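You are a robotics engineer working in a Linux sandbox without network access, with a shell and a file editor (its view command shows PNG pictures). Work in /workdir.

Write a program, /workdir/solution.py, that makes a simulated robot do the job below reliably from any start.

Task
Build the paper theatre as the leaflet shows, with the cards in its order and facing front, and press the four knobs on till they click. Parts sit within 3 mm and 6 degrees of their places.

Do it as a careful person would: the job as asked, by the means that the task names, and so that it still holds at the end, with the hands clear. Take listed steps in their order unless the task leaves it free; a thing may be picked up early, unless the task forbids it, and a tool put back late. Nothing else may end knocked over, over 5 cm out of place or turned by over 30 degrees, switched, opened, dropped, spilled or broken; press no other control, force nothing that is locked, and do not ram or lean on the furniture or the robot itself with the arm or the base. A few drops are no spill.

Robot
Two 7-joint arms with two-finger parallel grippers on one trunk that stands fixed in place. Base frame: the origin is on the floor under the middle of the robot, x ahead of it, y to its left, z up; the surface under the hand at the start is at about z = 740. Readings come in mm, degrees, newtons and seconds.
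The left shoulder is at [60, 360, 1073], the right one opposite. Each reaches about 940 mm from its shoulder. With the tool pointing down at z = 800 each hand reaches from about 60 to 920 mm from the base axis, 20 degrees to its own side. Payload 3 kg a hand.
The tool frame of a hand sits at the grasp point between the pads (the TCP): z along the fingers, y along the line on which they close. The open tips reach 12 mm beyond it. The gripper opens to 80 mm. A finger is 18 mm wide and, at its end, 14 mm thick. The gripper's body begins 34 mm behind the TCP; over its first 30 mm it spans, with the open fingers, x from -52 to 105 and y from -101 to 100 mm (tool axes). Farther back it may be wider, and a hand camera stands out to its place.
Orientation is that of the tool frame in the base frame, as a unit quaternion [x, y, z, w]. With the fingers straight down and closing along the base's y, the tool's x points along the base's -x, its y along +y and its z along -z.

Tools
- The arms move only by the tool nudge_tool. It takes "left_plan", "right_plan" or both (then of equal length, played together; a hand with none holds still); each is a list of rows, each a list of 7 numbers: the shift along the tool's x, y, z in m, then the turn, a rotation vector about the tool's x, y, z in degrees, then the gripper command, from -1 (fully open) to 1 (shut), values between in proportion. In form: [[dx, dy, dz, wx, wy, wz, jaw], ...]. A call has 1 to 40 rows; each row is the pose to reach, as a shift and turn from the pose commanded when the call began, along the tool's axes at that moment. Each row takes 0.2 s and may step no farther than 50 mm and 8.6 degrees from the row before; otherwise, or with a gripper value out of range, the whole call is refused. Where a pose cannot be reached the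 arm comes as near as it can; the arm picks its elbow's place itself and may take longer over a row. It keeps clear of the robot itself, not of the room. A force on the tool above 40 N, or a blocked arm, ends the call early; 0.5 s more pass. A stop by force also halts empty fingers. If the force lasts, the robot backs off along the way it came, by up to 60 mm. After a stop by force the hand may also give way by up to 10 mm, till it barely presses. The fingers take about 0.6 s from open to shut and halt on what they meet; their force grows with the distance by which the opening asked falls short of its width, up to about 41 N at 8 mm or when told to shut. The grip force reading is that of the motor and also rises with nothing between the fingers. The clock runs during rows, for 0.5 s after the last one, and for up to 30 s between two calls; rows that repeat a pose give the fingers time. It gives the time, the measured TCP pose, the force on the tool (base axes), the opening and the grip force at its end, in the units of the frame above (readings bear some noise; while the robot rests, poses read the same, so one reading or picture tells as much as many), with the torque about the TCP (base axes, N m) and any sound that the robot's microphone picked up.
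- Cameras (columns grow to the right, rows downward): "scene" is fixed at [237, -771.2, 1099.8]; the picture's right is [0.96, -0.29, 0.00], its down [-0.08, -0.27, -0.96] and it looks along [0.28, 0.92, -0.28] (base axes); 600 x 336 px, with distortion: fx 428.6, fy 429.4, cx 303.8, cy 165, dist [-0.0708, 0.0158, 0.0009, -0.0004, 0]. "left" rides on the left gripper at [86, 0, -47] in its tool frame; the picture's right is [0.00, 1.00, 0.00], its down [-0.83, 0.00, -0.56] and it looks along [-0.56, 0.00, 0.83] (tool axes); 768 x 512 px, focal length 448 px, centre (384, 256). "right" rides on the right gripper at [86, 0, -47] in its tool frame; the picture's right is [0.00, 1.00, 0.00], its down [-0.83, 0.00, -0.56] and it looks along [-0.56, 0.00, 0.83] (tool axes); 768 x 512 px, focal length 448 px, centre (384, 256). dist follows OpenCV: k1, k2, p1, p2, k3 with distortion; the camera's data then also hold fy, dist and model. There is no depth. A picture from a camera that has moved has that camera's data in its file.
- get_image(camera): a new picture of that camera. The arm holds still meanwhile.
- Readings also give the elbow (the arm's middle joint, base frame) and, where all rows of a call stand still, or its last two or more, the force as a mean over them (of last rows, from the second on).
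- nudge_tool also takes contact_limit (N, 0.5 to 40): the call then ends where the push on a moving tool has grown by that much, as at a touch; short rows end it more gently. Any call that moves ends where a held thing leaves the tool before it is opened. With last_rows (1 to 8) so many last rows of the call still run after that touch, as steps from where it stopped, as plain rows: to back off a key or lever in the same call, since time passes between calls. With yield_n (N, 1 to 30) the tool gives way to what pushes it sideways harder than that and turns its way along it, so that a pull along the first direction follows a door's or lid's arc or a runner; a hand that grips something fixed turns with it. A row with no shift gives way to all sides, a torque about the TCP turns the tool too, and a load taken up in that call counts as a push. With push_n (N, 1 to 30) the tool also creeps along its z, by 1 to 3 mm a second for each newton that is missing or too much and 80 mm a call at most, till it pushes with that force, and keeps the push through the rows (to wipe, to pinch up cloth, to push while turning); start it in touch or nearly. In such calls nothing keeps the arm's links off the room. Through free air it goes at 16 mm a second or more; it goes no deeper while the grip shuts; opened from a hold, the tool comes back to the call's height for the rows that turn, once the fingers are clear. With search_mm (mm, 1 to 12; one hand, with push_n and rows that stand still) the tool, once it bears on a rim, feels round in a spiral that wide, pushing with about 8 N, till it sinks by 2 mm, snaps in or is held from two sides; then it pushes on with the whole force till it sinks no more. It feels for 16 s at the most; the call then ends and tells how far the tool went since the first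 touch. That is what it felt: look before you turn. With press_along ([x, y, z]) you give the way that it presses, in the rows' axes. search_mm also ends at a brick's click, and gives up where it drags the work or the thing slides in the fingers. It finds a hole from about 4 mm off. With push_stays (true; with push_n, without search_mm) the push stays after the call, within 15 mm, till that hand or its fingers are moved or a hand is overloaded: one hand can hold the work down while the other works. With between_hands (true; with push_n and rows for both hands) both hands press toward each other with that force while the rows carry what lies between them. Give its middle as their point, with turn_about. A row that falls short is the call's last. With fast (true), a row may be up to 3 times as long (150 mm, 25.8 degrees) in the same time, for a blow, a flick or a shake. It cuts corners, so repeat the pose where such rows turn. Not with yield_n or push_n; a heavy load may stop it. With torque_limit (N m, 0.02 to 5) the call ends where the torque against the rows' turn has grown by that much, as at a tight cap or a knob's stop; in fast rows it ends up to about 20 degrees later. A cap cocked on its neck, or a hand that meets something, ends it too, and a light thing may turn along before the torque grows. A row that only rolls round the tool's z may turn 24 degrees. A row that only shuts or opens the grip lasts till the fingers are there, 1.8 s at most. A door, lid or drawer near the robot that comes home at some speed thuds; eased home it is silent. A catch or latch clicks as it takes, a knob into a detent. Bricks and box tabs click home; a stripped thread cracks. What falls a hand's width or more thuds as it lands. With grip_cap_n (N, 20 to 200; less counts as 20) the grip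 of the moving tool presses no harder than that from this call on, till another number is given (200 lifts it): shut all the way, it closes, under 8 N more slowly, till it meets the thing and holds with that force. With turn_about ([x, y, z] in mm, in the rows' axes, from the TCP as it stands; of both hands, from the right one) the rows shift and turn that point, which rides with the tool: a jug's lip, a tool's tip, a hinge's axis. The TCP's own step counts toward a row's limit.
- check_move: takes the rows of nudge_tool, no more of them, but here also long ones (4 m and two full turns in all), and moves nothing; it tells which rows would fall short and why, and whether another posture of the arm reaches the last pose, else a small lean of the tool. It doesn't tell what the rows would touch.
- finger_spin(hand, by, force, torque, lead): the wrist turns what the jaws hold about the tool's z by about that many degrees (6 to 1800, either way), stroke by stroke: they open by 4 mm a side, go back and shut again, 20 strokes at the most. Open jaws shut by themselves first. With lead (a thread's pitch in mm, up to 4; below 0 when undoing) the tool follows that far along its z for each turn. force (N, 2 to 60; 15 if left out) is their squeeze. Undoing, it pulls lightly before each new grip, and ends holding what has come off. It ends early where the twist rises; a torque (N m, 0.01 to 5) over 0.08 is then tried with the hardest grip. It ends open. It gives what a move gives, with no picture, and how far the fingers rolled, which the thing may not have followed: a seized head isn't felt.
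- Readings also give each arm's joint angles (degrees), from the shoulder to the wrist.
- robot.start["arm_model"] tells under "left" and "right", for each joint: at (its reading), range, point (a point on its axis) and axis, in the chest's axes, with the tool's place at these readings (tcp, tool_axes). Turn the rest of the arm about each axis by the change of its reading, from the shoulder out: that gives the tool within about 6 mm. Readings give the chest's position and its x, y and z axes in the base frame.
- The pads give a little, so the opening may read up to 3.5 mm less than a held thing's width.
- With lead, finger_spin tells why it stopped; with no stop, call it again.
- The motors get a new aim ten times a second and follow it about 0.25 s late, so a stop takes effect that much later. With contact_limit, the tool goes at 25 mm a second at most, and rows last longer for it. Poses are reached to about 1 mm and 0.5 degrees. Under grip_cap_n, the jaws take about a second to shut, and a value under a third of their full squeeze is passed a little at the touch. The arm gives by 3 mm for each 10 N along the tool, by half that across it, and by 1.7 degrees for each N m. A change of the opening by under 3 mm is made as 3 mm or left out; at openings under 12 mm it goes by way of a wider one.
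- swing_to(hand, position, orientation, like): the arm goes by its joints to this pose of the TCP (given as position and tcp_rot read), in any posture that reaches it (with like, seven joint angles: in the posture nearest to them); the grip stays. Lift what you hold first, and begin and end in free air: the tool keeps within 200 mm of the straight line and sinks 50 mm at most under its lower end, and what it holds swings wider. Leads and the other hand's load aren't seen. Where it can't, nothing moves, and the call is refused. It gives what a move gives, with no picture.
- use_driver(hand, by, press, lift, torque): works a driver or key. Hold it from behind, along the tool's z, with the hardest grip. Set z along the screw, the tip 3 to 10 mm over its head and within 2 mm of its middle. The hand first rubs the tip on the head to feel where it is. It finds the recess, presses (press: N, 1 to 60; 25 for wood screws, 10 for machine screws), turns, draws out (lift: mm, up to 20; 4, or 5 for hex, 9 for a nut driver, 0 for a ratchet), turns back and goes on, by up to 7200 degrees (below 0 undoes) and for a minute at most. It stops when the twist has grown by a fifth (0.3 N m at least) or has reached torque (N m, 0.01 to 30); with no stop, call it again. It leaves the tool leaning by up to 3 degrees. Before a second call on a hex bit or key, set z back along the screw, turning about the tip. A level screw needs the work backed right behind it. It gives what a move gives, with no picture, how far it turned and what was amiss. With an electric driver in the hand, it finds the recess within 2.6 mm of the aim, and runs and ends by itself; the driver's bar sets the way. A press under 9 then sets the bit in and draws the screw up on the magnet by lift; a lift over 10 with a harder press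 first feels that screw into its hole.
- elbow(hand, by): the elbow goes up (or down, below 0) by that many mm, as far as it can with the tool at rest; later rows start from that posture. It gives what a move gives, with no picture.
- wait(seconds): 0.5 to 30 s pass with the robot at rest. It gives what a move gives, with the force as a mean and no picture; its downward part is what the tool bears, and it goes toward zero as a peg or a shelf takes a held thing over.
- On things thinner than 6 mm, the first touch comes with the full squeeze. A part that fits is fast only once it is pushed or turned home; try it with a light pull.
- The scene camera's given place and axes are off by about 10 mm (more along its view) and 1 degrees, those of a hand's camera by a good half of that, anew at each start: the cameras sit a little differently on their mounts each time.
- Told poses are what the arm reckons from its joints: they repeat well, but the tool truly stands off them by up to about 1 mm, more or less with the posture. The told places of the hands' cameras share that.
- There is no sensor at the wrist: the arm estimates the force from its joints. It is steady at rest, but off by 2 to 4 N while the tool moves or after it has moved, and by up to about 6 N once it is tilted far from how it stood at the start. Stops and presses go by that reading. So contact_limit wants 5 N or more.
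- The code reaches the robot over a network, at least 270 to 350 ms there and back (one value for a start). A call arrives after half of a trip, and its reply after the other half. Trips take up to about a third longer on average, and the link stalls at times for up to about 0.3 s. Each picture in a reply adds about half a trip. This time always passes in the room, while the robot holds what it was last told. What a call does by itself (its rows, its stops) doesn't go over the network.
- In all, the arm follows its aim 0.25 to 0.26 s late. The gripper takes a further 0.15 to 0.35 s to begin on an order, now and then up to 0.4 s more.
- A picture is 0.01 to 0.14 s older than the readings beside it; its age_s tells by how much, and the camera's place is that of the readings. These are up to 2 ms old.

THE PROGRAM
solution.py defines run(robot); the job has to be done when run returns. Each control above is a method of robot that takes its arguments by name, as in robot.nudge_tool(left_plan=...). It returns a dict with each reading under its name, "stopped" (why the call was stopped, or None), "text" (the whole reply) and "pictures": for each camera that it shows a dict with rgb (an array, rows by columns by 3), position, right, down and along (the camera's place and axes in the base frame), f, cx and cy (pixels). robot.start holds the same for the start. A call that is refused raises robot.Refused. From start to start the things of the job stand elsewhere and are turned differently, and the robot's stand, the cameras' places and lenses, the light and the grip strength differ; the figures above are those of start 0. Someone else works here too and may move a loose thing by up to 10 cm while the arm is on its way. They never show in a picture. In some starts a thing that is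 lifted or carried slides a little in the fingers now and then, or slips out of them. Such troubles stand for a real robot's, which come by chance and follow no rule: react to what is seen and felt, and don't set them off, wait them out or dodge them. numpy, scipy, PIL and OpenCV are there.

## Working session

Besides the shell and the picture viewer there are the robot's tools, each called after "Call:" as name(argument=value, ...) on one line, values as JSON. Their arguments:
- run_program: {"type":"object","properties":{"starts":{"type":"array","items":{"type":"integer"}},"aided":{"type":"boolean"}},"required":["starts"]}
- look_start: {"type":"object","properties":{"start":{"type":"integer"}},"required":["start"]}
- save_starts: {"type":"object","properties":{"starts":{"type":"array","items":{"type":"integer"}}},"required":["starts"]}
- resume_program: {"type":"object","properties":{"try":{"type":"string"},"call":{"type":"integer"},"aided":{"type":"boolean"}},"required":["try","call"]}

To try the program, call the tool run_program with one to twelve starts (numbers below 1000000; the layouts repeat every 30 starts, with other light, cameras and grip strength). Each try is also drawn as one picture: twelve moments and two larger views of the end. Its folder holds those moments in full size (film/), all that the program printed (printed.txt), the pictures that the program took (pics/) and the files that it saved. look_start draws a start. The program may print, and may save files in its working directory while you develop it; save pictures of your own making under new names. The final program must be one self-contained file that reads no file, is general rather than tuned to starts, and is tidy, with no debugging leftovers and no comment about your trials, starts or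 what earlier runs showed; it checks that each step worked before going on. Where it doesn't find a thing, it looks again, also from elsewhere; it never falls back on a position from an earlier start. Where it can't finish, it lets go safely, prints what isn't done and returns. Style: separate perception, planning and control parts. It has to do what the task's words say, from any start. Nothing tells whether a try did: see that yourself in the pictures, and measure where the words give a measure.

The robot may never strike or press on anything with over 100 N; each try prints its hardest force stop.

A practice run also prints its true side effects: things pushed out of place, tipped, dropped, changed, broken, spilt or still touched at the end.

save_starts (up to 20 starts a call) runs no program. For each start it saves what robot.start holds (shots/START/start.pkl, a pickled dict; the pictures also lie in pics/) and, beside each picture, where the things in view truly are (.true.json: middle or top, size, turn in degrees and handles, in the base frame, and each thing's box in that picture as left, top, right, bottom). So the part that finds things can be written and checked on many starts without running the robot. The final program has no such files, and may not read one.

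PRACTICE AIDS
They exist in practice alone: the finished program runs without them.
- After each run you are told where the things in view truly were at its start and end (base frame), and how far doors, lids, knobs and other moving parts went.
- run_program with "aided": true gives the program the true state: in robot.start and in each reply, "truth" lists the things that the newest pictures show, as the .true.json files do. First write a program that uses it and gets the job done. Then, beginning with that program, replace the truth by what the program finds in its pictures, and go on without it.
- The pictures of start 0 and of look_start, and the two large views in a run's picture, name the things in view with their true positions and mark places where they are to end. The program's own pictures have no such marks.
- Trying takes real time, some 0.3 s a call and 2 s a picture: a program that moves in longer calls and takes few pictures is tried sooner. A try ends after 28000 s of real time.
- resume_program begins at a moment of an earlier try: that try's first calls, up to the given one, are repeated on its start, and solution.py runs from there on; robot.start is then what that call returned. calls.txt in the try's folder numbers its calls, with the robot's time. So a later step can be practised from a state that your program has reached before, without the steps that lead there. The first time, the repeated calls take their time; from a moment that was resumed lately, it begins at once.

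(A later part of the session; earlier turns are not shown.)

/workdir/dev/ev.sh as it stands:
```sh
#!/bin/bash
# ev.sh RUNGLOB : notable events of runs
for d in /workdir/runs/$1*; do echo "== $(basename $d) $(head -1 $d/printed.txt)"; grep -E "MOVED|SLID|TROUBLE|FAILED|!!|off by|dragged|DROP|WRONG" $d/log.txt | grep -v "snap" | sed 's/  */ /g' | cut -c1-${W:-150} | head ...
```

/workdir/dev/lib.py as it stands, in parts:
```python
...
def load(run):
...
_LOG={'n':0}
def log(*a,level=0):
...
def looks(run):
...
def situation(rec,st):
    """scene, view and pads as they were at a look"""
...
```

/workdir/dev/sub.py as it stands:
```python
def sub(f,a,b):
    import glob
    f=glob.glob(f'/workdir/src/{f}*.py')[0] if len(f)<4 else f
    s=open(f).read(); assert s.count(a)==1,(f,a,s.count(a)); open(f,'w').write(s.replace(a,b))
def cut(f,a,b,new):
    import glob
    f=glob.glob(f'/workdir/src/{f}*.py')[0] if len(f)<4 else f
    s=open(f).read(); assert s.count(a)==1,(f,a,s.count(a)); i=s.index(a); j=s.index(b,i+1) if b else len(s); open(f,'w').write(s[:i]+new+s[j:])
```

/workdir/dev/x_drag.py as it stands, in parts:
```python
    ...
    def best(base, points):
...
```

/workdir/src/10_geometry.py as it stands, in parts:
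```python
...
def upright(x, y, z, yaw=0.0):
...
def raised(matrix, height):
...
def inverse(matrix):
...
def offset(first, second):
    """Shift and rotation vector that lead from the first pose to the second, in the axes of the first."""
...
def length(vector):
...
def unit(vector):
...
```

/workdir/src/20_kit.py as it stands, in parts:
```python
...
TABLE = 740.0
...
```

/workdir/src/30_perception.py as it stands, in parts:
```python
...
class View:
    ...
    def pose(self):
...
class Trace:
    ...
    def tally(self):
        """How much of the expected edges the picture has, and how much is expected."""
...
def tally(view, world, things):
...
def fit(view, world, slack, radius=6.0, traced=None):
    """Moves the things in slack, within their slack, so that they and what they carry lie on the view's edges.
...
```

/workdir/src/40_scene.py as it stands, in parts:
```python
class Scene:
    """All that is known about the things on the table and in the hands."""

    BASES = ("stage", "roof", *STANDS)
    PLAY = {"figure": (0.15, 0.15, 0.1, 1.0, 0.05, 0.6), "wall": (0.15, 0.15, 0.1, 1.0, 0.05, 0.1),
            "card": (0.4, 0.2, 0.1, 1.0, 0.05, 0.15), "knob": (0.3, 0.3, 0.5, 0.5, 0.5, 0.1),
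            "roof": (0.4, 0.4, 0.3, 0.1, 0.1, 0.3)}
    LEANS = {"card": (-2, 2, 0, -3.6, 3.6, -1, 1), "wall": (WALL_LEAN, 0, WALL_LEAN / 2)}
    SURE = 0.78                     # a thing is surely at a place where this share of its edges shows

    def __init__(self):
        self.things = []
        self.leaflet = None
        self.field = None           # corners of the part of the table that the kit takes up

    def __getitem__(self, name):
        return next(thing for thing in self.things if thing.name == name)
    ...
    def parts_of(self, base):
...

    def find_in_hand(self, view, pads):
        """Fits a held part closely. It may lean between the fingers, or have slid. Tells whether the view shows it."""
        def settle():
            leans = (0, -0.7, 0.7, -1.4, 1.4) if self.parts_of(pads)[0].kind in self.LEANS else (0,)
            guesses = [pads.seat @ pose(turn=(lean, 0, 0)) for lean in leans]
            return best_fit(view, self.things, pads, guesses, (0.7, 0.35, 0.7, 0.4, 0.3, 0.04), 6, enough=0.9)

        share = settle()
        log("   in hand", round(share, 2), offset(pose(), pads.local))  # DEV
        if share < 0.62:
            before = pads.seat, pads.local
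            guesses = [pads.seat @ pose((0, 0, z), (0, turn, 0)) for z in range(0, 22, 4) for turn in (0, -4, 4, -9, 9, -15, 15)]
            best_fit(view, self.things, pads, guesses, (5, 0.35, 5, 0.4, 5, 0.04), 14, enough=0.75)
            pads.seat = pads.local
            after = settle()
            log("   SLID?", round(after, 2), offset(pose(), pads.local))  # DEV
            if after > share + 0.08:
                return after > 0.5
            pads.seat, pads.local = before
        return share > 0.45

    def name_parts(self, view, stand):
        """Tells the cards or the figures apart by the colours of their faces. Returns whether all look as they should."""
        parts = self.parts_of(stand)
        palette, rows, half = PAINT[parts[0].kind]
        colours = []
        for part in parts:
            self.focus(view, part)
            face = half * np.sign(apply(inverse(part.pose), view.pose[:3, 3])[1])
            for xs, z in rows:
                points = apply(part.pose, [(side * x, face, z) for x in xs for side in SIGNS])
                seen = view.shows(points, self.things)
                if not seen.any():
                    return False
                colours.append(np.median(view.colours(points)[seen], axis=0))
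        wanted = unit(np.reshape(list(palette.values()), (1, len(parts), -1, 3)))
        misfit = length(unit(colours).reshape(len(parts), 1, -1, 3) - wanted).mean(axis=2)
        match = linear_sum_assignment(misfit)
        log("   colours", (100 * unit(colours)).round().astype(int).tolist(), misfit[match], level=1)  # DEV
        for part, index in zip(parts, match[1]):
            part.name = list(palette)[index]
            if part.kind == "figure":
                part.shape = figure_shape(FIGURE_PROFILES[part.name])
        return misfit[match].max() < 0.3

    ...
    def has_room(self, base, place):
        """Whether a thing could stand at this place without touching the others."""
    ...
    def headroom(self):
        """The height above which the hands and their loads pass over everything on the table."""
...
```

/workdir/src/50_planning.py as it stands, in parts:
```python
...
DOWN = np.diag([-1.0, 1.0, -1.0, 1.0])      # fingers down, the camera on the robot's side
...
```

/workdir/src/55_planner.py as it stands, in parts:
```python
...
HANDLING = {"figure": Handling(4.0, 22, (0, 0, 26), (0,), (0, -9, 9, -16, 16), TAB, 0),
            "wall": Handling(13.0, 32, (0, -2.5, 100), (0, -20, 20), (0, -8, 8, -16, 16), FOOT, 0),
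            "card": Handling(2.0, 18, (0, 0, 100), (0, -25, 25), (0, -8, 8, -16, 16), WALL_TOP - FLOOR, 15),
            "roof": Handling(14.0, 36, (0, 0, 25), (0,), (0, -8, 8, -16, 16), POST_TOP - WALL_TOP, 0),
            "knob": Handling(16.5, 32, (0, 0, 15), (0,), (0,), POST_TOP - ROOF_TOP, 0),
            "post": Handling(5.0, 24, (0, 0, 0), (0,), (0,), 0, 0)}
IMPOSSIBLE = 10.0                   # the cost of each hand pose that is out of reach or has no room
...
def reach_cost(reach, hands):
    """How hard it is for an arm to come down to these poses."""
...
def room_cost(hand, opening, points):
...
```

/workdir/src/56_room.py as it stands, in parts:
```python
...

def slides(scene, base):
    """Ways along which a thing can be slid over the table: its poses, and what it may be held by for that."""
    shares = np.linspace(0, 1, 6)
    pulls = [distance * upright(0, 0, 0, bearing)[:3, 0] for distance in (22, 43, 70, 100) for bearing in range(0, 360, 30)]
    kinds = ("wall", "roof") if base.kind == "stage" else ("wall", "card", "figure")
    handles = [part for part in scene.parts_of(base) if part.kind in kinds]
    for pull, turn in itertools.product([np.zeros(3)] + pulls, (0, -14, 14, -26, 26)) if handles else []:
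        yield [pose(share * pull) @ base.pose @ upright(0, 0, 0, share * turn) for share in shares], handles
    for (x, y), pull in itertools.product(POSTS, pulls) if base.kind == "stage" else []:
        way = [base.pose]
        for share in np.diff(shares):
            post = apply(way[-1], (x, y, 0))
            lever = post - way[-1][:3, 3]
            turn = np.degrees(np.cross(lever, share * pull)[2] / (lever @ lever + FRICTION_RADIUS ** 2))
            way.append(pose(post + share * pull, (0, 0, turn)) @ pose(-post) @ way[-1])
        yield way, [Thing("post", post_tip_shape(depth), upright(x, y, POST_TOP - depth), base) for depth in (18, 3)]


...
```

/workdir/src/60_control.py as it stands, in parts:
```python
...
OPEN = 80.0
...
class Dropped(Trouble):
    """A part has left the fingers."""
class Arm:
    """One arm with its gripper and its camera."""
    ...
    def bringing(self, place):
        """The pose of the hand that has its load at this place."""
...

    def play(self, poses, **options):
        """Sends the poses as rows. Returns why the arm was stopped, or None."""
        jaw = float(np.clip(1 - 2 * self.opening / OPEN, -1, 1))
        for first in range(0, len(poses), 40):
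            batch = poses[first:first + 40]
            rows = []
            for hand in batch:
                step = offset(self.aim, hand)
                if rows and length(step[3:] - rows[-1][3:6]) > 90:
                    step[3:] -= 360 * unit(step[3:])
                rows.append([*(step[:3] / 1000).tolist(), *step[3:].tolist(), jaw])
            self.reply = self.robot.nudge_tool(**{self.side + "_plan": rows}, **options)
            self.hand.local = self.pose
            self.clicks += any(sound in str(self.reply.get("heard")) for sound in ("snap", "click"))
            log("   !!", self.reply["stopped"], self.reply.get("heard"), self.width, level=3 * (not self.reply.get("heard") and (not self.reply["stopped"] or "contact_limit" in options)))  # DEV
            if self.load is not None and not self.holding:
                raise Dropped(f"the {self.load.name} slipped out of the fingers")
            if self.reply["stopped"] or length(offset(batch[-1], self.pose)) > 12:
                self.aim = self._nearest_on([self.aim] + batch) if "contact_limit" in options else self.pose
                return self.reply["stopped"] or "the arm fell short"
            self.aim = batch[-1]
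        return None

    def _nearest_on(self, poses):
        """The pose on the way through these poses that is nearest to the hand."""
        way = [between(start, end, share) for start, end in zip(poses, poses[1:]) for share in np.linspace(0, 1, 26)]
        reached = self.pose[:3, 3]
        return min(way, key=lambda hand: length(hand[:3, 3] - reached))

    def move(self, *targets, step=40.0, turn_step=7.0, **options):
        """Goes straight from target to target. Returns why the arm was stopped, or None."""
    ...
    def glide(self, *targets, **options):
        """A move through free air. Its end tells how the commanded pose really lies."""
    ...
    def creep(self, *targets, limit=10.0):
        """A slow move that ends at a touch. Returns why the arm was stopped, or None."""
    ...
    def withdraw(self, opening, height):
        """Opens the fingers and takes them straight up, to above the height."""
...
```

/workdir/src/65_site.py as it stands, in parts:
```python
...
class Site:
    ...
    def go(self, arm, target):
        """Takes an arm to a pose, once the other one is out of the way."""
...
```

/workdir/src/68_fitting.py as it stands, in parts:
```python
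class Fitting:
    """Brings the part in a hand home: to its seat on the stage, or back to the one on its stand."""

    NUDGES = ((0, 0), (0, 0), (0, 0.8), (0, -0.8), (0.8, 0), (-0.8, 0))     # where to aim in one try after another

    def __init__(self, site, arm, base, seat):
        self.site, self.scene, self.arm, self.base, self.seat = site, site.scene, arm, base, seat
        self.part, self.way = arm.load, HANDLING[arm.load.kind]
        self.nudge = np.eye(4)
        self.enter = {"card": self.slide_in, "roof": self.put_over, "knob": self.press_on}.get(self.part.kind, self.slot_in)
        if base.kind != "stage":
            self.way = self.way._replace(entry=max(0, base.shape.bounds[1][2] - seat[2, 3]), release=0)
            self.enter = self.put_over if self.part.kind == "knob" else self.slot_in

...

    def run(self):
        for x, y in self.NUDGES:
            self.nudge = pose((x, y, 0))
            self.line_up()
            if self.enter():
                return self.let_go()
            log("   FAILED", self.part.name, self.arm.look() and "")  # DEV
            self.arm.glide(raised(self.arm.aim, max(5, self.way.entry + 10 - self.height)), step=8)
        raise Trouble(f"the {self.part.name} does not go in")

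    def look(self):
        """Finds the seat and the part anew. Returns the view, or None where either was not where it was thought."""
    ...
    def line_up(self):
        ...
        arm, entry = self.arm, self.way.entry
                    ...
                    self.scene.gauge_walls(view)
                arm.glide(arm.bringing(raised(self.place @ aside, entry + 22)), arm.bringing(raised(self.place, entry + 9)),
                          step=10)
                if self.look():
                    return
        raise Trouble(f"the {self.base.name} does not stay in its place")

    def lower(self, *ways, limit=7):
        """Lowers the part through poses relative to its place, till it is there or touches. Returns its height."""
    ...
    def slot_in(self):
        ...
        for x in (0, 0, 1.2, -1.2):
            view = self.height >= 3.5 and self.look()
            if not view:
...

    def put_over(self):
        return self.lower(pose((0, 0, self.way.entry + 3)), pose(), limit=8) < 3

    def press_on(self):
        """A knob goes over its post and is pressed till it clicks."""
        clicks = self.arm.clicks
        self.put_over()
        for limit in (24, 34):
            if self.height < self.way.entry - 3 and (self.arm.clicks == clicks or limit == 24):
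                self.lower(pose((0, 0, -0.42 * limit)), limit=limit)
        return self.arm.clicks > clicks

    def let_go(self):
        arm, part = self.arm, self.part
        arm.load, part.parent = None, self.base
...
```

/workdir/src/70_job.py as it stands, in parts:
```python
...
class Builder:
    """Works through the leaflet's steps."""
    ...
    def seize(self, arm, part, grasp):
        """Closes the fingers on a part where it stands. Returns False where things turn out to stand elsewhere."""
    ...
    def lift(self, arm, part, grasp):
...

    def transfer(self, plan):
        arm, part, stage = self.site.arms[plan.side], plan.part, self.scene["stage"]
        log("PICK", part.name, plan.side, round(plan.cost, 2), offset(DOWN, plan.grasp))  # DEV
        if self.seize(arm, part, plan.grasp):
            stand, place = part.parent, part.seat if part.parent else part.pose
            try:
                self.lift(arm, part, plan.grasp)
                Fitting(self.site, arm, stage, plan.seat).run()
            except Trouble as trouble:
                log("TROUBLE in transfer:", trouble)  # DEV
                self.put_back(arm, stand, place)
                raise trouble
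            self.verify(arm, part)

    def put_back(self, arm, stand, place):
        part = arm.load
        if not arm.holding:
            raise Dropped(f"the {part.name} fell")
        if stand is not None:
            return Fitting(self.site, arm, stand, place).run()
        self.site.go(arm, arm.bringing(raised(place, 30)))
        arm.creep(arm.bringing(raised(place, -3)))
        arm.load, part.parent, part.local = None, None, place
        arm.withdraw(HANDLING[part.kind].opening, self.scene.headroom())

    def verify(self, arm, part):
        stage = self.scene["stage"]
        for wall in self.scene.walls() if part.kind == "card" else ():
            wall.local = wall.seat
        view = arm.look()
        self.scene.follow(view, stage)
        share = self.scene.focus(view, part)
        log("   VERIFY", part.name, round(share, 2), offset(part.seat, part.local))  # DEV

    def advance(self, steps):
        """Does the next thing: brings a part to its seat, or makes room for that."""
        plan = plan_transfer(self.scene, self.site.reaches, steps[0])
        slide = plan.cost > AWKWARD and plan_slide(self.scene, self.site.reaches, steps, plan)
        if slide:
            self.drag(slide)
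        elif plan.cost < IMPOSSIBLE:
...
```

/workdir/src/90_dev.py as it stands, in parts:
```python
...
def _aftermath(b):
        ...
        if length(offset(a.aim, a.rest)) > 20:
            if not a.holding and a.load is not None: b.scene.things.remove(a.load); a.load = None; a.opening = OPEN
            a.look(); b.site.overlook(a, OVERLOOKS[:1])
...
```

```bash
cd /workdir/dev; python3 - <<'E'
from sub import *
cut('60','    def play(self','    def _nearest_on(','''    def _send(self, poses, **options):
        jaw = float(np.clip(1 - 2 * self.opening / OPEN, -1, 1))
        rows = []
        for hand in poses:
            step = offset(self.aim, hand)
            if rows and length(step[3:] - rows[-1][3:6]) > 90:
                step[3:] -= 360 * unit(step[3:])
            rows.append([*(step[:3] / 1000).tolist(), *step[3:].tolist(), jaw])
        self.reply = self.robot.nudge_tool(**{self.side + "_plan": rows}, **options)
        stop = self.reply["stopped"]
        self.hand.local = self.pose
        self.aim = poses[-1] if not stop else self._nearest_on([self.aim] + poses) if "row's line" in stop else self.pose
        self.clicks += any(sound in str(self.reply.get("heard")) for sound in ("snap", "click"))
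        log("   !!", stop, self.reply.get("heard"), self.width, level=3 * (not self.reply.get("heard") and (not stop or "row's line" in stop)))  # DEV
        if self.load is not None and not self.holding:
            raise Dropped(f"the {self.load.name} slipped out of the fingers")
        return stop

    def play(self, poses, **options):
        """Goes through the poses, one row each. Returns why the arm was stopped, or None."""
        for first in range(0, len(poses), 40):
            stop = self._send(poses[first:first + 40], **options)
            if not stop and length(offset(self.aim, self.pose)) > 3 and length(self.force) < 8:
                log("   LAG", offset(self.aim, self.pose))  # DEV
                stop = self._send([self.aim] * 6)       # near its full stretch the arm lags behind
            if stop:
                return stop
            if length(offset(self.aim, self.pose)) > 15:
                self.aim = self.pose
                return "the arm fell short"
        return None

''')
cut('40','    def find_in_hand(','    def name_parts(','''    def find_in_hand(self, view, pads):
        """Fits a held part closely. It may lean between the fingers, or have slid. Tells whether the view shows it."""
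        def settle(guess, slack=self.HELD, radius=6):
            pads.local = guess
            fit(view, self.things, {pads: slack}, radius)
            found, expected = tally(view, self.things, [part])
            return Match(found - 0.5 * expected, found / (expected + 2), pads.local)

        def closely(seat):
            leans = (0, -0.7, 0.7, -1.4, 1.4) if part.kind in self.LEANS else (0,)
            return best_match(settle(seat @ pose(turn=(lean, 0, 0))) for lean in leans)

        part = self.parts_of(pads)[0]
        held = closely(pads.seat)
        down = unit(-view.hand[2, :3] * (1, 0, 1))
        turns = (0, -4, 4, -9, 9, -15, 15) if held.share < 0.55 and part.kind not in ("figure", "knob") else (0,)
        seat = best_match(settle(pose(slip * down) @ pads.seat @ pose(turn=(0, turn, 0)), (2, 0.35, 2, 0.4, len(turns) / 2, 0.04), 10)
                          for slip in range(0, 25, 3) for turn in turns).pose
        slid = closely(seat)
        log("   in hand", np.array(held[:2]), offset(pose(), held.pose), "| alt", np.array(slid[:2]), offset(pads.seat, seat)[[0, 2, 4]])  # DEV
        if length(offset(held.pose, slid.pose)) > 1.5 and slid.merit > max(held.merit, 0) * 1.15 + 2.5:
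            log("   SLID", part.name, offset(pads.seat, seat))  # DEV
            held, pads.seat = slid, seat
        pads.local = held.pose
        return held.share > 0.4

''')
sub('40','''    SURE = 0.78 ''','''    HELD = (0.7, 0.35, 0.7, 0.4, 0.3, 0.04)
    SURE = 0.78 ''')
sub('40','class Scene:','''Match = collections.namedtuple("Match", "merit share pose")


def best_match(matches):
    """The best of the matches, where the earlier ones win a near tie."""
    return functools.reduce(lambda best, match: match if match.merit > best.merit + 0.5 else best, matches)


class Scene:''')

sub('68','''                arm.glide(arm.bringing(raised(self.place @ aside, entry + 22)), arm.bringing(raised(self.place, entry + 9)),
                          step=10)
                if self.look():
                    return
''','''                arm.glide(arm.bringing(raised(self.place @ aside, entry + 35)), step=10)
                if arm.creep(arm.bringing(raised(self.place @ aside, entry + 22)), arm.bringing(raised(self.place, entry + 9))):
                    self.hang_lower()
                elif self.look():
                    return
''')
sub('68','''    def lower(self''','''    def hang_lower(self):
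        """The part touched too soon. Unless a new look shows why, it has slid down in the fingers."""
        log("   EARLY touch", self.height)  # DEV
        if self.look() and self.height > self.way.entry + 3:
            pads = self.arm.pads
            pads.local = pads.seat = inverse(self.arm.hand.pose) @ raised(pads.pose, self.way.entry - self.height)

    def lower(self''')
sub('68','''            log("   FAILED", self.part.name, self.arm.look() and "")  # DEV
''','''            log("   FAILED", self.part.name, self.arm.look() and "")  # DEV
            if self.height > self.way.entry + 3:
                self.hang_lower()
''')
sub('68','''view = self.height >= 3.5 and self.look()''','''view = 3.5 <= self.height <= self.way.entry + 3 and self.look()''')
cut('68','    def put_over(','    def press_on(','''    def put_over(self):
        """A part with holes goes over the posts. If it lands on them, it hops about till it finds the way."""
        rim = self.way.entry
        self.lower(pose((0, 0, rim + 3)), pose(), limit=8)
        axes = self.place[:3, :3].T @ self.arm.aim[:3, :2]
        for hop in self.HOPS:
            if not max(3, rim - 3.5) < self.height < rim + 3:
                break
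            self.arm.move(raised(self.arm.aim, 2.5), step=2)
            self.nudge = pose(axes @ hop * (1, 1, 0))
            self.lower(*[pose((0, 0, self.height))] * 2, pose(), limit=8)
        return self.height < 3

''')
sub('68','''    def __init__(self, site, arm, base, seat):''','''    HOPS = ((1.2, 0), (-1.2, 0), (0, 1), (0, -1), (2.4, 0), (-2.4, 0))       # along the hand's axes

    def __init__(self, site, arm, base, seat):''')
sub('68','''in one try after another

''','''in one try after another
''')
sub('68','''    def run(self):
''','''    def run(self):
        """Ends with the part in its seat, still between the fingers."""
''')
sub('68','''                return self.let_go()
''','''                self.arm.load, self.part.parent = None, self.base
                self.part.local = self.part.seat = self.seat
                return
''')
cut('68','\n    def let_go(',None,'\n\n')
sub('68','self.height < self.way.entry - 3 and','self.height < self.way.entry - 3.5 and')

cut('70','    def transfer(self','    def verify(','''    def transfer(self, plan):
        """Takes a part to its seat on the stage. Where that fails, the part is put back."""
        arm, part = self.site.arms[plan.side], plan.part
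        stand, slot = part.parent, part.seat
        log("PICK", part.name, plan.side, round(plan.cost, 2), offset(DOWN, plan.grasp))  # DEV
        if not self.seize(arm, part, plan.grasp):
            return
        try:
            self.lift(arm, part, plan.grasp)
            Fitting(self.site, arm, self.scene["stage"], plan.seat).run()
        except Dropped:
            raise
        except Trouble as trouble:
            log("TROUBLE in transfer:", trouble)  # DEV
            self.put_back(arm, stand, slot)
            raise trouble
        arm.withdraw(HANDLING[part.kind].opening, self.scene.headroom())
        self.verify(arm, part)

    def put_back(self, arm, stand, slot):
        """Gets rid of the part in a hand: into its slot on its stand, or else onto a free spot of the table."""
        part = arm.load
        if stand is not None:
            try:
                Fitting(self.site, arm, stand, slot).run()
            except Dropped:
                raise
            except Trouble as trouble:
                print(f"The {part.name} goes onto the table, since {trouble}.")
        if arm.load is not None:
            self.set_down(arm)
        arm.withdraw(HANDLING[part.kind].opening, self.scene.headroom())

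    def set_down(self, arm):
        part = arm.load
        place = free_spot(self.scene, arm.reach, part, arm.bringing(pose()))
        self.site.go(arm, arm.bringing(raised(place, 30)))
        arm.creep(arm.bringing(raised(place, -5)))
        arm.load, part.parent, part.local = None, None, place

''')
sub('56','''def slides(scene''','''def free_spot(scene, reach, part, grasp):
    """The place on the table where a part that is held by this grasp is best set down."""
    def cost(place):
        hand = place @ grasp
        return (2 * IMPOSSIBLE * (not scene.has_room(part, place)) + reach_cost(reach, hand)
                + room_cost(hand, HANDLING[part.kind].opening, obstacles))

    obstacles = scene.obstacles(part)
    xs, ys = (np.arange(low, high, 25) for low, high in zip(*scene.field))
    return min((upright(x, y, TABLE, yaw) for x in xs for y in ys for yaw in range(0, 360, 90)), key=cost)


def slides(scene''')
sub('90',"b.scene.things.remove(a.load); a.load = None","b.scene.things.remove(a.load); a.load = None; _LOG['site'] = None")
sub('ev.sh','MOVED|SLID|TROUBLE|FAILED|!!|off by|dragged|DROP|WRONG','MOVED|SLID |TROUBLE|FAILED|!!|DROP|WRONG|LAG|EARLY')
E
cat > x_slip.py <<'E'


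# pretend slides: the hand grips higher than the program believes
_rng = np.random.default_rng(1)
_grip0 = Arm.grip
_seize0, _lift0 = Builder.seize, Builder.lift
def _seize(b, arm, part, grasp):
    top = {'figure': 19, 'wall': 18, 'card': 8, 'roof': 20, 'knob': 9}.get(part.kind, 0) * b._transferring
    b._slip = _rng.uniform(0.3, 1) * top if part.kind != 'card' or _rng.random() < 0.5 else 0
    if part.name == 'house': b._slip = min(b._slip, 16)
    log('   PRETEND SLID ', part.name, round(b._slip, 1))
    return _seize0(b, arm, part, raised(grasp, b._slip))
def _lift(b, arm, part, grasp):
    part.local = raised(part.local, b._slip); _lift0(b, arm, part, grasp)
_tr0 = Builder.transfer
def _tr(b, plan):
    b._transferring = True
    try: _tr0(b, plan)
    finally: b._transferring = False
Builder._transferring = False
Builder.seize, Builder.lift, Builder.transfer = _seize, _lift, _tr
E
cat > t33.py <<'E'
from lib import *
import lib
out=[]; lib.log=lambda *a,level=0: out.append(a)
for run in sys.argv[1:]:
    rec=load(run); L=looks(run); Q={}; T=0; seen=set()
    for n,st in L.items():
        if not any(t[2]==-1 for t in st['things']): continue
        try: sc,v,pads=situation(rec,st)
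        except Exception: break
        part=sc.parts_of(pads)[0]; out.clear(); t0=time.time(); sc.find_in_hand(v,pads); T+=time.time()-t0
        a=out[0]; Q.setdefault(part.kind,[]).append(a[1][1])
        if len(out)>1 or (a[4][0]>a[1][0]+1.5 and length(a[5])>1.5):
            if sum(k==part.name for k,_ in seen)<5: print(run[-3:],n,part.name,'SLID' if len(out)>1 else 'near',a[1],a[4],a[5])
            seen.add((part.name,n))
    print(run,round(T),{k:np.percentile(q,[0,10,50]).round(2).tolist() for k,q in Q.items()})
E
(python3 t33.py 015_start101 016_start127 016_start130 016_start121 >/tmp/a.txt 2>&1 & python3 t33.py 015_start122 016_start123 016_start125  >/tmp/b.txt 2>&1; wait); cat /tmp/a.txt /tmp/b.txt
```

```text
101 147 sky SLID [-5.95  0.37] [20.95  0.9 ] [-0.16 -1.09  7.37]
101 150 sky SLID [-6.6   0.35] [23.66  0.96] [-0.14 -1.15  7.39]
101 156 sky SLID [-4.2   0.39] [21.84  0.94] [-0.83 -0.25  6.46]
101 159 sky SLID [-4.43  0.39] [22.02  0.95] [-0.7  -0.34  6.45]
101 165 sky SLID [-4.25  0.39] [15.89  0.91] [-0.44 -0.93  6.67]
015_start101 14 {'figure': [0.85, 0.87, 0.9], 'wall': [0.73, 0.73, 0.74], 'card': [0.35, 0.39, 0.92], 'roof': [0.92, 0.92, 0.92], 'knob': [0.87, 0.87, 0.88]}
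127 106 wall SLID [5.34 0.6 ] [17.06  0.74] [ 2.14 19.07  0.24]
127 108 wall SLID [4.5  0.58] [15.92  0.73] [ 2.23 18.91  0.37]
127 110 wall SLID [-3.23  0.41] [11.29  0.66] [ 2.43 14.73  1.18]
127 113 wall SLID [-4.01  0.39] [12.18  0.69] [ 2.15 14.43  2.17]
127 116 wall SLID [-4.21  0.39] [14.4   0.73] [ 2.34 14.36  3.66]
016_start127 72 {'figure': [0.8, 0.8, 0.88], 'wall': [0.03, 0.16, 0.35]}
130 101 tree SLID [6.08 0.68] [11.75  0.87] [0.97 3.86 0.04]
130 106 tree SLID [5.32 0.65] [9.12 0.87] [-0.32  2.7   0.1 ]
130 109 tree SLID [5.53 0.66] [9.29 0.88] [-0.32  2.72  0.12]
130 112 tree SLID [5.58 0.66] [9.05 0.88] [-0.34  2.74  0.1 ]
130 115 tree SLID [5.83 0.67] [9.25 0.88] [-0.32  2.69  0.11]
016_start130 8 {'figure': [0.05, 0.66, 0.87]}
121 114 wall near [17.5   0.69] [23.7   0.76] [-0.88  0.98  0.82]
016_start121 8 {'figure': [0.73, 0.74, 0.83], 'wall': [0.69, 0.69, 0.69], 'card': [0.81, 0.84, 0.86], 'roof': [0.84, 0.84, 0.85], 'knob': [0.77, 0.82, 0.87]}
122 111 wall SLID [-4.96  0.43] [25.28  0.76] [ 1.82 16.48 -0.16]
122 153 sky near [7.71 0.67] [10.15  0.73] [3.18 1.38 0.53]
122 167 sky near [11.24  0.76] [12.84  0.79] [3.85 1.49 0.53]
122 174 sky near [7.66 0.67] [9.48 0.7 ] [3.9  2.38 0.46]
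122 206 sky SLID [2.88 0.55] [15.81  0.87] [-1.1  -0.62  6.57]
122 207 sky near [3.01 0.55] [4.62 0.59] [1.62 3.22 0.27]
015_start122 13 {'figure': [0.78, 0.82, 0.88], 'wall': [0.43, 0.54, 0.71], 'card': [0.55, 0.58, 0.7]}
016_start123 10 {'figure': [0.87, 0.88, 0.89], 'wall': [0.63, 0.64, 0.72], 'card': [0.92, 0.92, 0.93], 'roof': [0.85, 0.85, 0.86], 'knob': [0.82, 0.86, 0.88]}
125 127 wall near [14.57  0.71] [18.36  0.77] [-1.04  0.78  0.82]
016_start125 8 {'figure': [0.78, 0.8, 0.83], 'wall': [0.61, 0.64, 0.73], 'card': [0.79, 0.81, 0.86], 'roof': [0.87, 0.88, 0.88], 'knob': [0.71, 0.77, 0.82]}
```

```bash
cd /workdir; ls; ls src dev; wc -l src/*; cat build.sh; cat dev/x_slip.py
```

```text
__pycache__
bak
build.sh
dev
pics
runs
shots
solution.py
src
start0
summ.py
dev:
base0.py
cal0.json
crop.py
ev.sh
lg.sh
lib.py
m2.py
meas.py
mont.py
ov.py
plan_map.py
raw.py
replay.py
shapefit.py
show.py
sub.py
t1.py
t10.py
t11.py
t12.py
t13.py
t14.py
t15.py
t16.py
t17.py
t18.py
t19.py
t2.py
t20.py
t21.py
t22.py
t23.py
t24.py
t3.py
t30.py
t31.py
t32.py
t33.py
t4.py
t5.py
t6.py
t7.py
t8.py
t9.py
x_drag.py
x_slip.py

src:
10_geometry.py
20_kit.py
30_perception.py
40_scene.py
50_planning.py
55_planner.py
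56_room.py
60_control.py
65_site.py
68_fitting.py
70_job.py
90_dev.py
   81 src/10_geometry.py
  250 src/20_kit.py
  343 src/30_perception.py
  242 src/40_scene.py
   67 src/50_planning.py
  101 src/55_planner.py
   86 src/56_room.py
  142 src/60_control.py
   88 src/65_site.py
  140 src/68_fitting.py
  148 src/70_job.py
   56 src/90_dev.py
 1744 total
#!/bin/bash
# ./build.sh | ./build.sh final | ./build.sh resume RUN CALL
cd /workdir
if [ "$1" = final ]; then cat src/[1-8]*.py | grep -v '# DEV$' > solution.py; else cat src/[1-9]*.py > solution.py; fi
if [ "$1" = resume ]; then python3 -c "
print('Site.survey = lambda s: _restore(type(\"B\", (), dict(site=s, scene=s.scene)), _pickle.loads(%r))' % open('runs/$2/state_$3.pkl','rb').read())" >> solution.py; fi
[ -n "$EXTRA" ] && cat $EXTRA >> solution.py
python3 -m py_compile solution.py


# pretend slides: the hand grips higher than the program believes
_rng = np.random.default_rng(1)
_grip0 = Arm.grip
_seize0, _lift0 = Builder.seize, Builder.lift
def _seize(b, arm, part, grasp):
    top = {'figure': 19, 'wall': 18, 'card': 8, 'roof': 20, 'knob': 9}.get(part.kind, 0) * b._transferring
    b._slip = _rng.uniform(0.3, 1) * top if part.kind != 'card' or _rng.random() < 0.5 else 0
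    if part.name == 'house': b._slip = min(b._slip, 16)
    log('   PRETEND SLID ', part.name, round(b._slip, 1))
    return _seize0(b, arm, part, raised(grasp, b._slip))
def _lift(b, arm, part, grasp):
    part.local = raised(part.local, b._slip); _lift0(b, arm, part, grasp)
_tr0 = Builder.transfer
def _tr(b, plan):
    b._transferring = True
    try: _tr0(b, plan)
    finally: b._transferring = False
Builder._transferring = False
Builder.seize, Builder.lift, Builder.transfer = _seize, _lift, _tr
```

```bash
cd /workdir; cat src/10_geometry.py src/20_kit.py
```

```text
"""Builds the paper theatre with two arms and their hand cameras.

The file has five parts: the kit (shapes and places), perception, planning, control and the job itself.
Lengths are in mm, angles in degrees, and a pose is a 4 x 4 matrix.
"""
import collections
import contextlib
import functools
import itertools

import cv2
import numpy as np
from scipy.linalg import block_diag
from scipy.optimize import least_squares, linear_sum_assignment
from scipy.spatial import ConvexHull
from scipy.spatial.transform import Rotation

# ======================================================================================================================
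# Poses
# ======================================================================================================================


def pose(shift=(0, 0, 0), turn=(0, 0, 0)):
    """The pose with this origin and this rotation vector."""
    matrix = np.eye(4)
    matrix[:3, :3] = cv2.Rodrigues(np.radians(np.asarray(turn, float)))[0]
    matrix[:3, 3] = shift
    return matrix


def upright(x, y, z, yaw=0.0):
    return pose((x, y, z), (0, 0, yaw))


def raised(matrix, height):
    return pose((0, 0, height)) @ matrix


def inverse(matrix):
    result = np.eye(4)
    result[:3, :3] = matrix[:3, :3].T
    result[:3, 3] = -matrix[:3, :3].T @ matrix[:3, 3]
    return result


def apply(matrix, points):
    return np.asarray(points, float) @ matrix[:3, :3].T + matrix[:3, 3]


def offset(first, second):
    """Shift and rotation vector that lead from the first pose to the second, in the axes of the first."""
    step = inverse(first) @ second
    return np.concatenate([step[:3, 3], Rotation.from_matrix(step[:3, :3]).as_rotvec(degrees=True)])


def between(first, second, share):
    step = share * offset(first, second)
    return first @ pose(step[:3], step[3:])


def yaw_of(matrix):
    return float(np.degrees(np.arctan2(matrix[1, 0], matrix[0, 0])))


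def levelled(matrix, height):
    return upright(*matrix[:2, 3], height, yaw_of(matrix))


def wrap(angle):
    return (angle + 180) % 360 - 180


def length(vector):
    return np.linalg.norm(vector, axis=-1)


def unit(vector):
    vector = np.asarray(vector, float)
    return vector / np.maximum(length(vector), 1e-12)[..., None]


# ======================================================================================================================
# The kit: shapes of the parts and their places
# ======================================================================================================================

TABLE = 740.0
SIGNS = (-1, 1)
FLOOR = 18.0                        # top of the stage's plate
TAB = 8.0                           # how deep a figure sits in the plate
FOOT = 10.0                         # how deep a wall sits in it
WALL_LEAN = 2.8                     # a wall that nothing holds leans this far towards its ribs
WALL_TOP = FLOOR - FOOT + 112.0
ROOF_TOP = WALL_TOP + 8.0
POST_TOP = 138.0
BOX_MIDDLE = 16.0                   # walls, cards and roof lie this far behind the middle of the plate
POSTS = [(77.7 * i, BOX_MIDDLE + 42.0 * j) for j in (1, -1) for i in SIGNS]
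GROOVES = [45.0 - 15.0 * i for i in range(7)]
SLOTS = [(-52.0, -62.0), (0.0, -62.0), (52.0, -62.0)]
WALL_X = 70.5

# As the leaflet shows them: the figures from left to right and the cards from back to front, with their colours.
FIGURE_COLOURS = {"tree": [(35, 90, 45), (35, 90, 45), (60, 125, 55)],
                  "house": [(170, 135, 35), (170, 135, 35), (150, 50, 30)],
                  "boat": [(35, 50, 115), (200, 190, 175), (200, 190, 175)]}
CARD_COLOURS = {"sky": (240, 150, 40), "cloud": (225, 220, 210), "mountain": (125, 85, 170), "hill": (70, 120, 190),
                "lake": (55, 160, 160), "meadow": (115, 170, 55), "curtain": (200, 60, 55)}
# Where these colours are: rows of points (distances from the middle, height) and the depth of the face.
PAINT = {"figure": (FIGURE_COLOURS, [((5, 7, 9), 13), ((2, 3, 4), 23), ((2, 3), 31)], 2.2),
         "card": (CARD_COLOURS, [((10, 20, 30, 40, 50, 60), 95)], 1.4)}
FIGURE_PROFILES = {"tree": [(11, 8), (11, 11), (15, 15.7), (0, 50)],
                   "house": [(14, 8), (14, 27), (16, 27), (0, 42)],
                   "boat": [(11, 8), (17, 17), (14, 17), (0, 46)]}


class Shape:
    """A rigid shape: the edges that show in pictures, the convex solids that hide things, and its colour from above."""

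    def __init__(self, tone=None):
        self.edges = []             # start, end, direction of the darker side (zero where unknown)
        self.rods = []              # upright cylinders: x, y, radius, bottom, top
        self.solids = []            # half spaces: outward normals, distances
        self.corners = []
        self.patches = []           # points of the top face, which has the given tone
        self.tone = tone

    def line(self, start, end, dark=(0, 0, 0)):
        self.edges.append((start, end, dark))

    def ring(self, points, hole=False, trim=0.0):
        points = np.array(points, float)
        for start, end in zip(points, np.roll(points, -1, axis=0)):
            cut = trim * unit(end - start)
            self.line(start + cut, end - cut, hole * unit(points.mean(axis=0) - (start + end) / 2))

    def rectangle(self, x, y, z, half_x, half_y, **style):
        self.ring([(x + i * half_x, y + j * half_y, z) for i, j in ((-1, -1), (1, -1), (1, 1), (-1, 1))], **style)

    def circle(self, x, y, z, radius, **style):
        self.ring([(x + radius * np.cos(a), y + radius * np.sin(a), z) for a in np.arange(16) * np.pi / 8], **style)

    def solid(self, corners):
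        planes = np.unique(ConvexHull(corners).equations.round(6), axis=0)
        self.solids.append((planes[:, :3], -planes[:, 3]))
        self.corners.extend(corners)

    def box(self, xs, ys, zs):
        self.solid(list(itertools.product(xs, ys, zs)))

    def rod(self, x, y, radius, bottom, top, rounding):
        self.rods.append((x, y, radius, bottom, top - rounding))
        levels = ((radius, bottom), (radius, top - rounding), (radius - rounding, top))
        self.solid([(x + r * np.cos(a), y + r * np.sin(a), z) for a in np.arange(8) * np.pi / 4 for r, z in levels])

    def bounds(self):
        return np.min(self.corners, axis=0), np.max(self.corners, axis=0)

    def hull(self):
        low, high = self.bounds
        return np.vstack([np.eye(3), -np.eye(3)]), np.concatenate([high, -low])

    def cloud(self):
        """Points along all edges and rods, for judging distances."""
        lines = [edge[:2] for edge in self.edges]
        lines += [((x + i * r, y + j * r, low), (x + i * r, y + j * r, high + 2))
                  for x, y, r, low, high in self.rods for i, j in ((1, 0), (-1, 0), (0, 1), (0, -1))]
        return np.vstack([self.corners] + [np.linspace(a, b, 2 + int(length(np.subtract(b, a)) / 4))
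                                           for a, b in lines])


def slab_shape(half_x, half_y, height, tone="dark"):
    shape = Shape(tone)
    shape.rectangle(0, 0, height, half_x, half_y, trim=3.0)
    shape.box((-half_x, half_x), (-half_y, half_y), (0, height))
    shape.patches = [(x, y, height) for x in np.linspace(5 - half_x, half_x - 5, 2 + int(half_x / 14))
                     for y in np.linspace(5 - half_y, half_y - 5, 2 + int(half_y / 14))]
    return shape


def stage_shape():
    """The front of the stage is towards its -y."""
    shape = slab_shape(90, 80, FLOOR, "light")
    for x, y in SLOTS:
        shape.rectangle(x, y, FLOOR, 8.2, 2.15, hole=True)
    for side in SIGNS:
        shape.rectangle(side * WALL_X, BOX_MIDDLE, FLOOR, 4.15, 54.25, hole=True)
    for x, y in POSTS:
        shape.rod(x, y, 2.45, FLOOR, POST_TOP, 1.5)
    return shape


def post_tip_shape(height):
    shape = Shape()
    shape.rod(0, 0, 2.45, 0, height, 1.5)
    return shape


def flat_shape(half_outline, thickness):
    """Flat parts stand on their origin, with x along the foot and y through the faces."""
    shape = Shape()
    outline = half_outline + [(-x, z) for x, z in half_outline[::-1] if x]
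    faces = (-thickness / 2, thickness / 2)
    for y in faces:
        shape.ring([(x, y, z) for x, z in outline])
    for x, z in outline:
        shape.line(*[(x, y, z) for y in faces])
    for low, high in zip(half_outline, half_outline[1:]):
        if high[1] > low[1]:
            shape.solid([(i * x, y, z) for x, z in (low, high) for i in SIGNS for y in faces])
    return shape


def figure_shape(profile):
    return flat_shape([(6.8, 0), (8, 1.2), (8, TAB)] + profile, 4.1)


def card_shape():
    return flat_shape([(62.5, 0), (65.5, 5), (65.5, 100)], 2.4)


def wall_shape():
    """The ribs are on the -y side, and they taper at the top."""
    shape = flat_shape([(52, 0), (54, 2), (54, 112)], 8)
    borders = [54.0] + [groove + i * 1.4 for groove in GROOVES for i in (1, -1)] + [-54.0]
    for high, low in zip(borders[::2], borders[1::2]):
        profile = [(low, FOOT), (low, 108), (low + 1.4, 112), (high - 1.4, 112), (high, 108), (high, FOOT)]
        shape.ring([(x, -9, z) for x, z in profile])
        for x, z in profile:
            if z != 108:
                shape.line((x, -9, z), (x, -4, z))
        shape.solid([(x, y, z) for x, z in profile for y in (-9, -3.5)])
    return shape


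def roof_shape():
    shape = Shape("light")
    shape.rectangle(0, 0, 8, 90, 60, trim=3.0)
    shape.box((-90, 90), (-13, 13), (0, 8))
    for side in SIGNS:
        shape.rectangle(0, side * 32, 8, 58, 19)
        shape.box((side * 58, side * 90), (-60, 60), (0, 8))
        shape.box((-90, 90), (side * 51, side * 60), (0, 8))
        shape.patches += [(side * x, y, 8) for x in (64, 85) for y in range(-54, 55, 18)]
        shape.patches += [(x, side * 55.5, 8) for x in range(-45, 46, 18)]
    for x, y in POSTS:
        shape.circle(x, y - BOX_MIDDLE, 8, 3.0, hole=True)
    crest = [(-45, 8), (-45, 18), (-20, 36), (0, 40), (20, 36), (45, 18), (45, 8)]
    for y in (-7, 7):
        shape.ring([(x, y, z) for x, z in crest])
    for x in (-45, 45):
        shape.line((x, -7, 8), (x, 7, 8))
    shape.solid([(x, y, z) for x, z in crest for y in (-7, 7)])
    return shape


def knob_shape():
    shape = Shape()
    shape.rod(0, 0, 8.5, 0, 18, 4)
    shape.circle(0, 0, 0, 8.55)
    return shape


def leaflet_shape():
    """The leaflet leans back from its lower edge, which runs along x. Only its bulk matters, so it is drawn wide."""
    shape = Shape()
    for z in range(0, 270, 12):
        shape.line((-320, 0.57 * z, z), (320, 0.57 * z, z))
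    shape.solid([(x, y, z) for x in (-320, 320) for y, z in ((0, 0), (150, 0), (150, 264))])
    return shape


def hand_boxes(opening):
    """The hand in its tool frame, as ranges of x, y and z: body, plug box, camera, its bracket, wrist and fingers."""
    boxes = [((-21, 21), (-102, 101), (-112, -34)), ((-53, -21), (-18, 18), (-82, -41)),
             ((72, 106), (-17, 17), (-78, -40)), ((21, 80), (-8, 8), (-95, -60)), ((-32, 32), (-40, 40), (-112, -64)),
             ((-46, 46), (-46, 46), (-260, -96))]
    for side in SIGNS:
        for half_x, inner, outer, zs in ((9.2, 0, 14.5, (-6, 12)), (10, 6, 20, (-15, -6)), (11, 10, 27, (-34, -15))):
            boxes.append(((-half_x, half_x), sorted(side * (opening / 2 + y) for y in (inner, outer)), zs))
    return np.array(boxes, float)


class Thing:
    """A shape at a pose. The pose is kept relative to whatever carries the thing: a stand, the stage or a hand."""

    def __init__(self, kind, shape, local=None, parent=None, name=None):
        self.kind, self.name, self.shape, self.parent = kind, name or kind, shape, parent
        self.local = self.seat = np.eye(4) if local is None else local

    @property
    def pose(self):
        return self.local if self.parent is None else self.parent.pose @ self.local

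    def carries(self, thing):
        return thing is not None and (thing is self or self.carries(thing.parent))

    def footprint(self, place, margin):
        """The corners of what the thing would cover of the table at a place."""
        low, high = self.shape.bounds
        (x0, y0, _), (x1, y1, _) = low - margin, high + margin
        return apply(place, [(x0, y0, 0), (x1, y0, 0), (x1, y1, 0), (x0, y1, 0)])[:, :2].astype(np.float32)

    def attach(self, parent):
        """Lets another carrier take the thing along, from where it is."""
        self.local = self.pose if parent is None else inverse(parent.pose) @ self.pose
        self.parent = parent


# The stands: half length, half width and height; half the size of a slot; the parts in a new kit, and their places.
Stand = collections.namedtuple("Stand", "size slot part shape places")
STANDS = {"card rack": Stand((75, 144.9, 16.8), (66.75, 1.4), "card", card_shape(),
                             [(0, 42 * i, 5) for i in range(-3, 4)]),
          "wall stand": Stand((75, 62.5, 14.6), (4.2, 54.8), "wall", wall_shape(),
                              [(40 * i, 0, 5, -90 * i) for i in SIGNS]),
          "knob strip": Stand((89.8, 15.8, 9.2), None, "knob", knob_shape(),
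                              [(45 * i - 67.5, 0, 10) for i in range(4)]),
          "figure stand": Stand((80.1, 20, 13.7), (8.75, 2.15), "figure", figure_shape(FIGURE_PROFILES["boat"]),
                                [(55 * i, 0, 6) for i in (-1, 0, 1)])}


def stocked(kind):
    """A thing that stands on the table, followed by the parts that it holds in a new kit."""
    if kind not in STANDS:
        return [Thing(kind, stage_shape() if kind == "stage" else roof_shape())]
    size, _, part, shape, places = STANDS[kind]
    stand = Thing(kind, slab_shape(*size))
    return [stand] + [Thing(part, shape, upright(*place), stand) for place in places]
```

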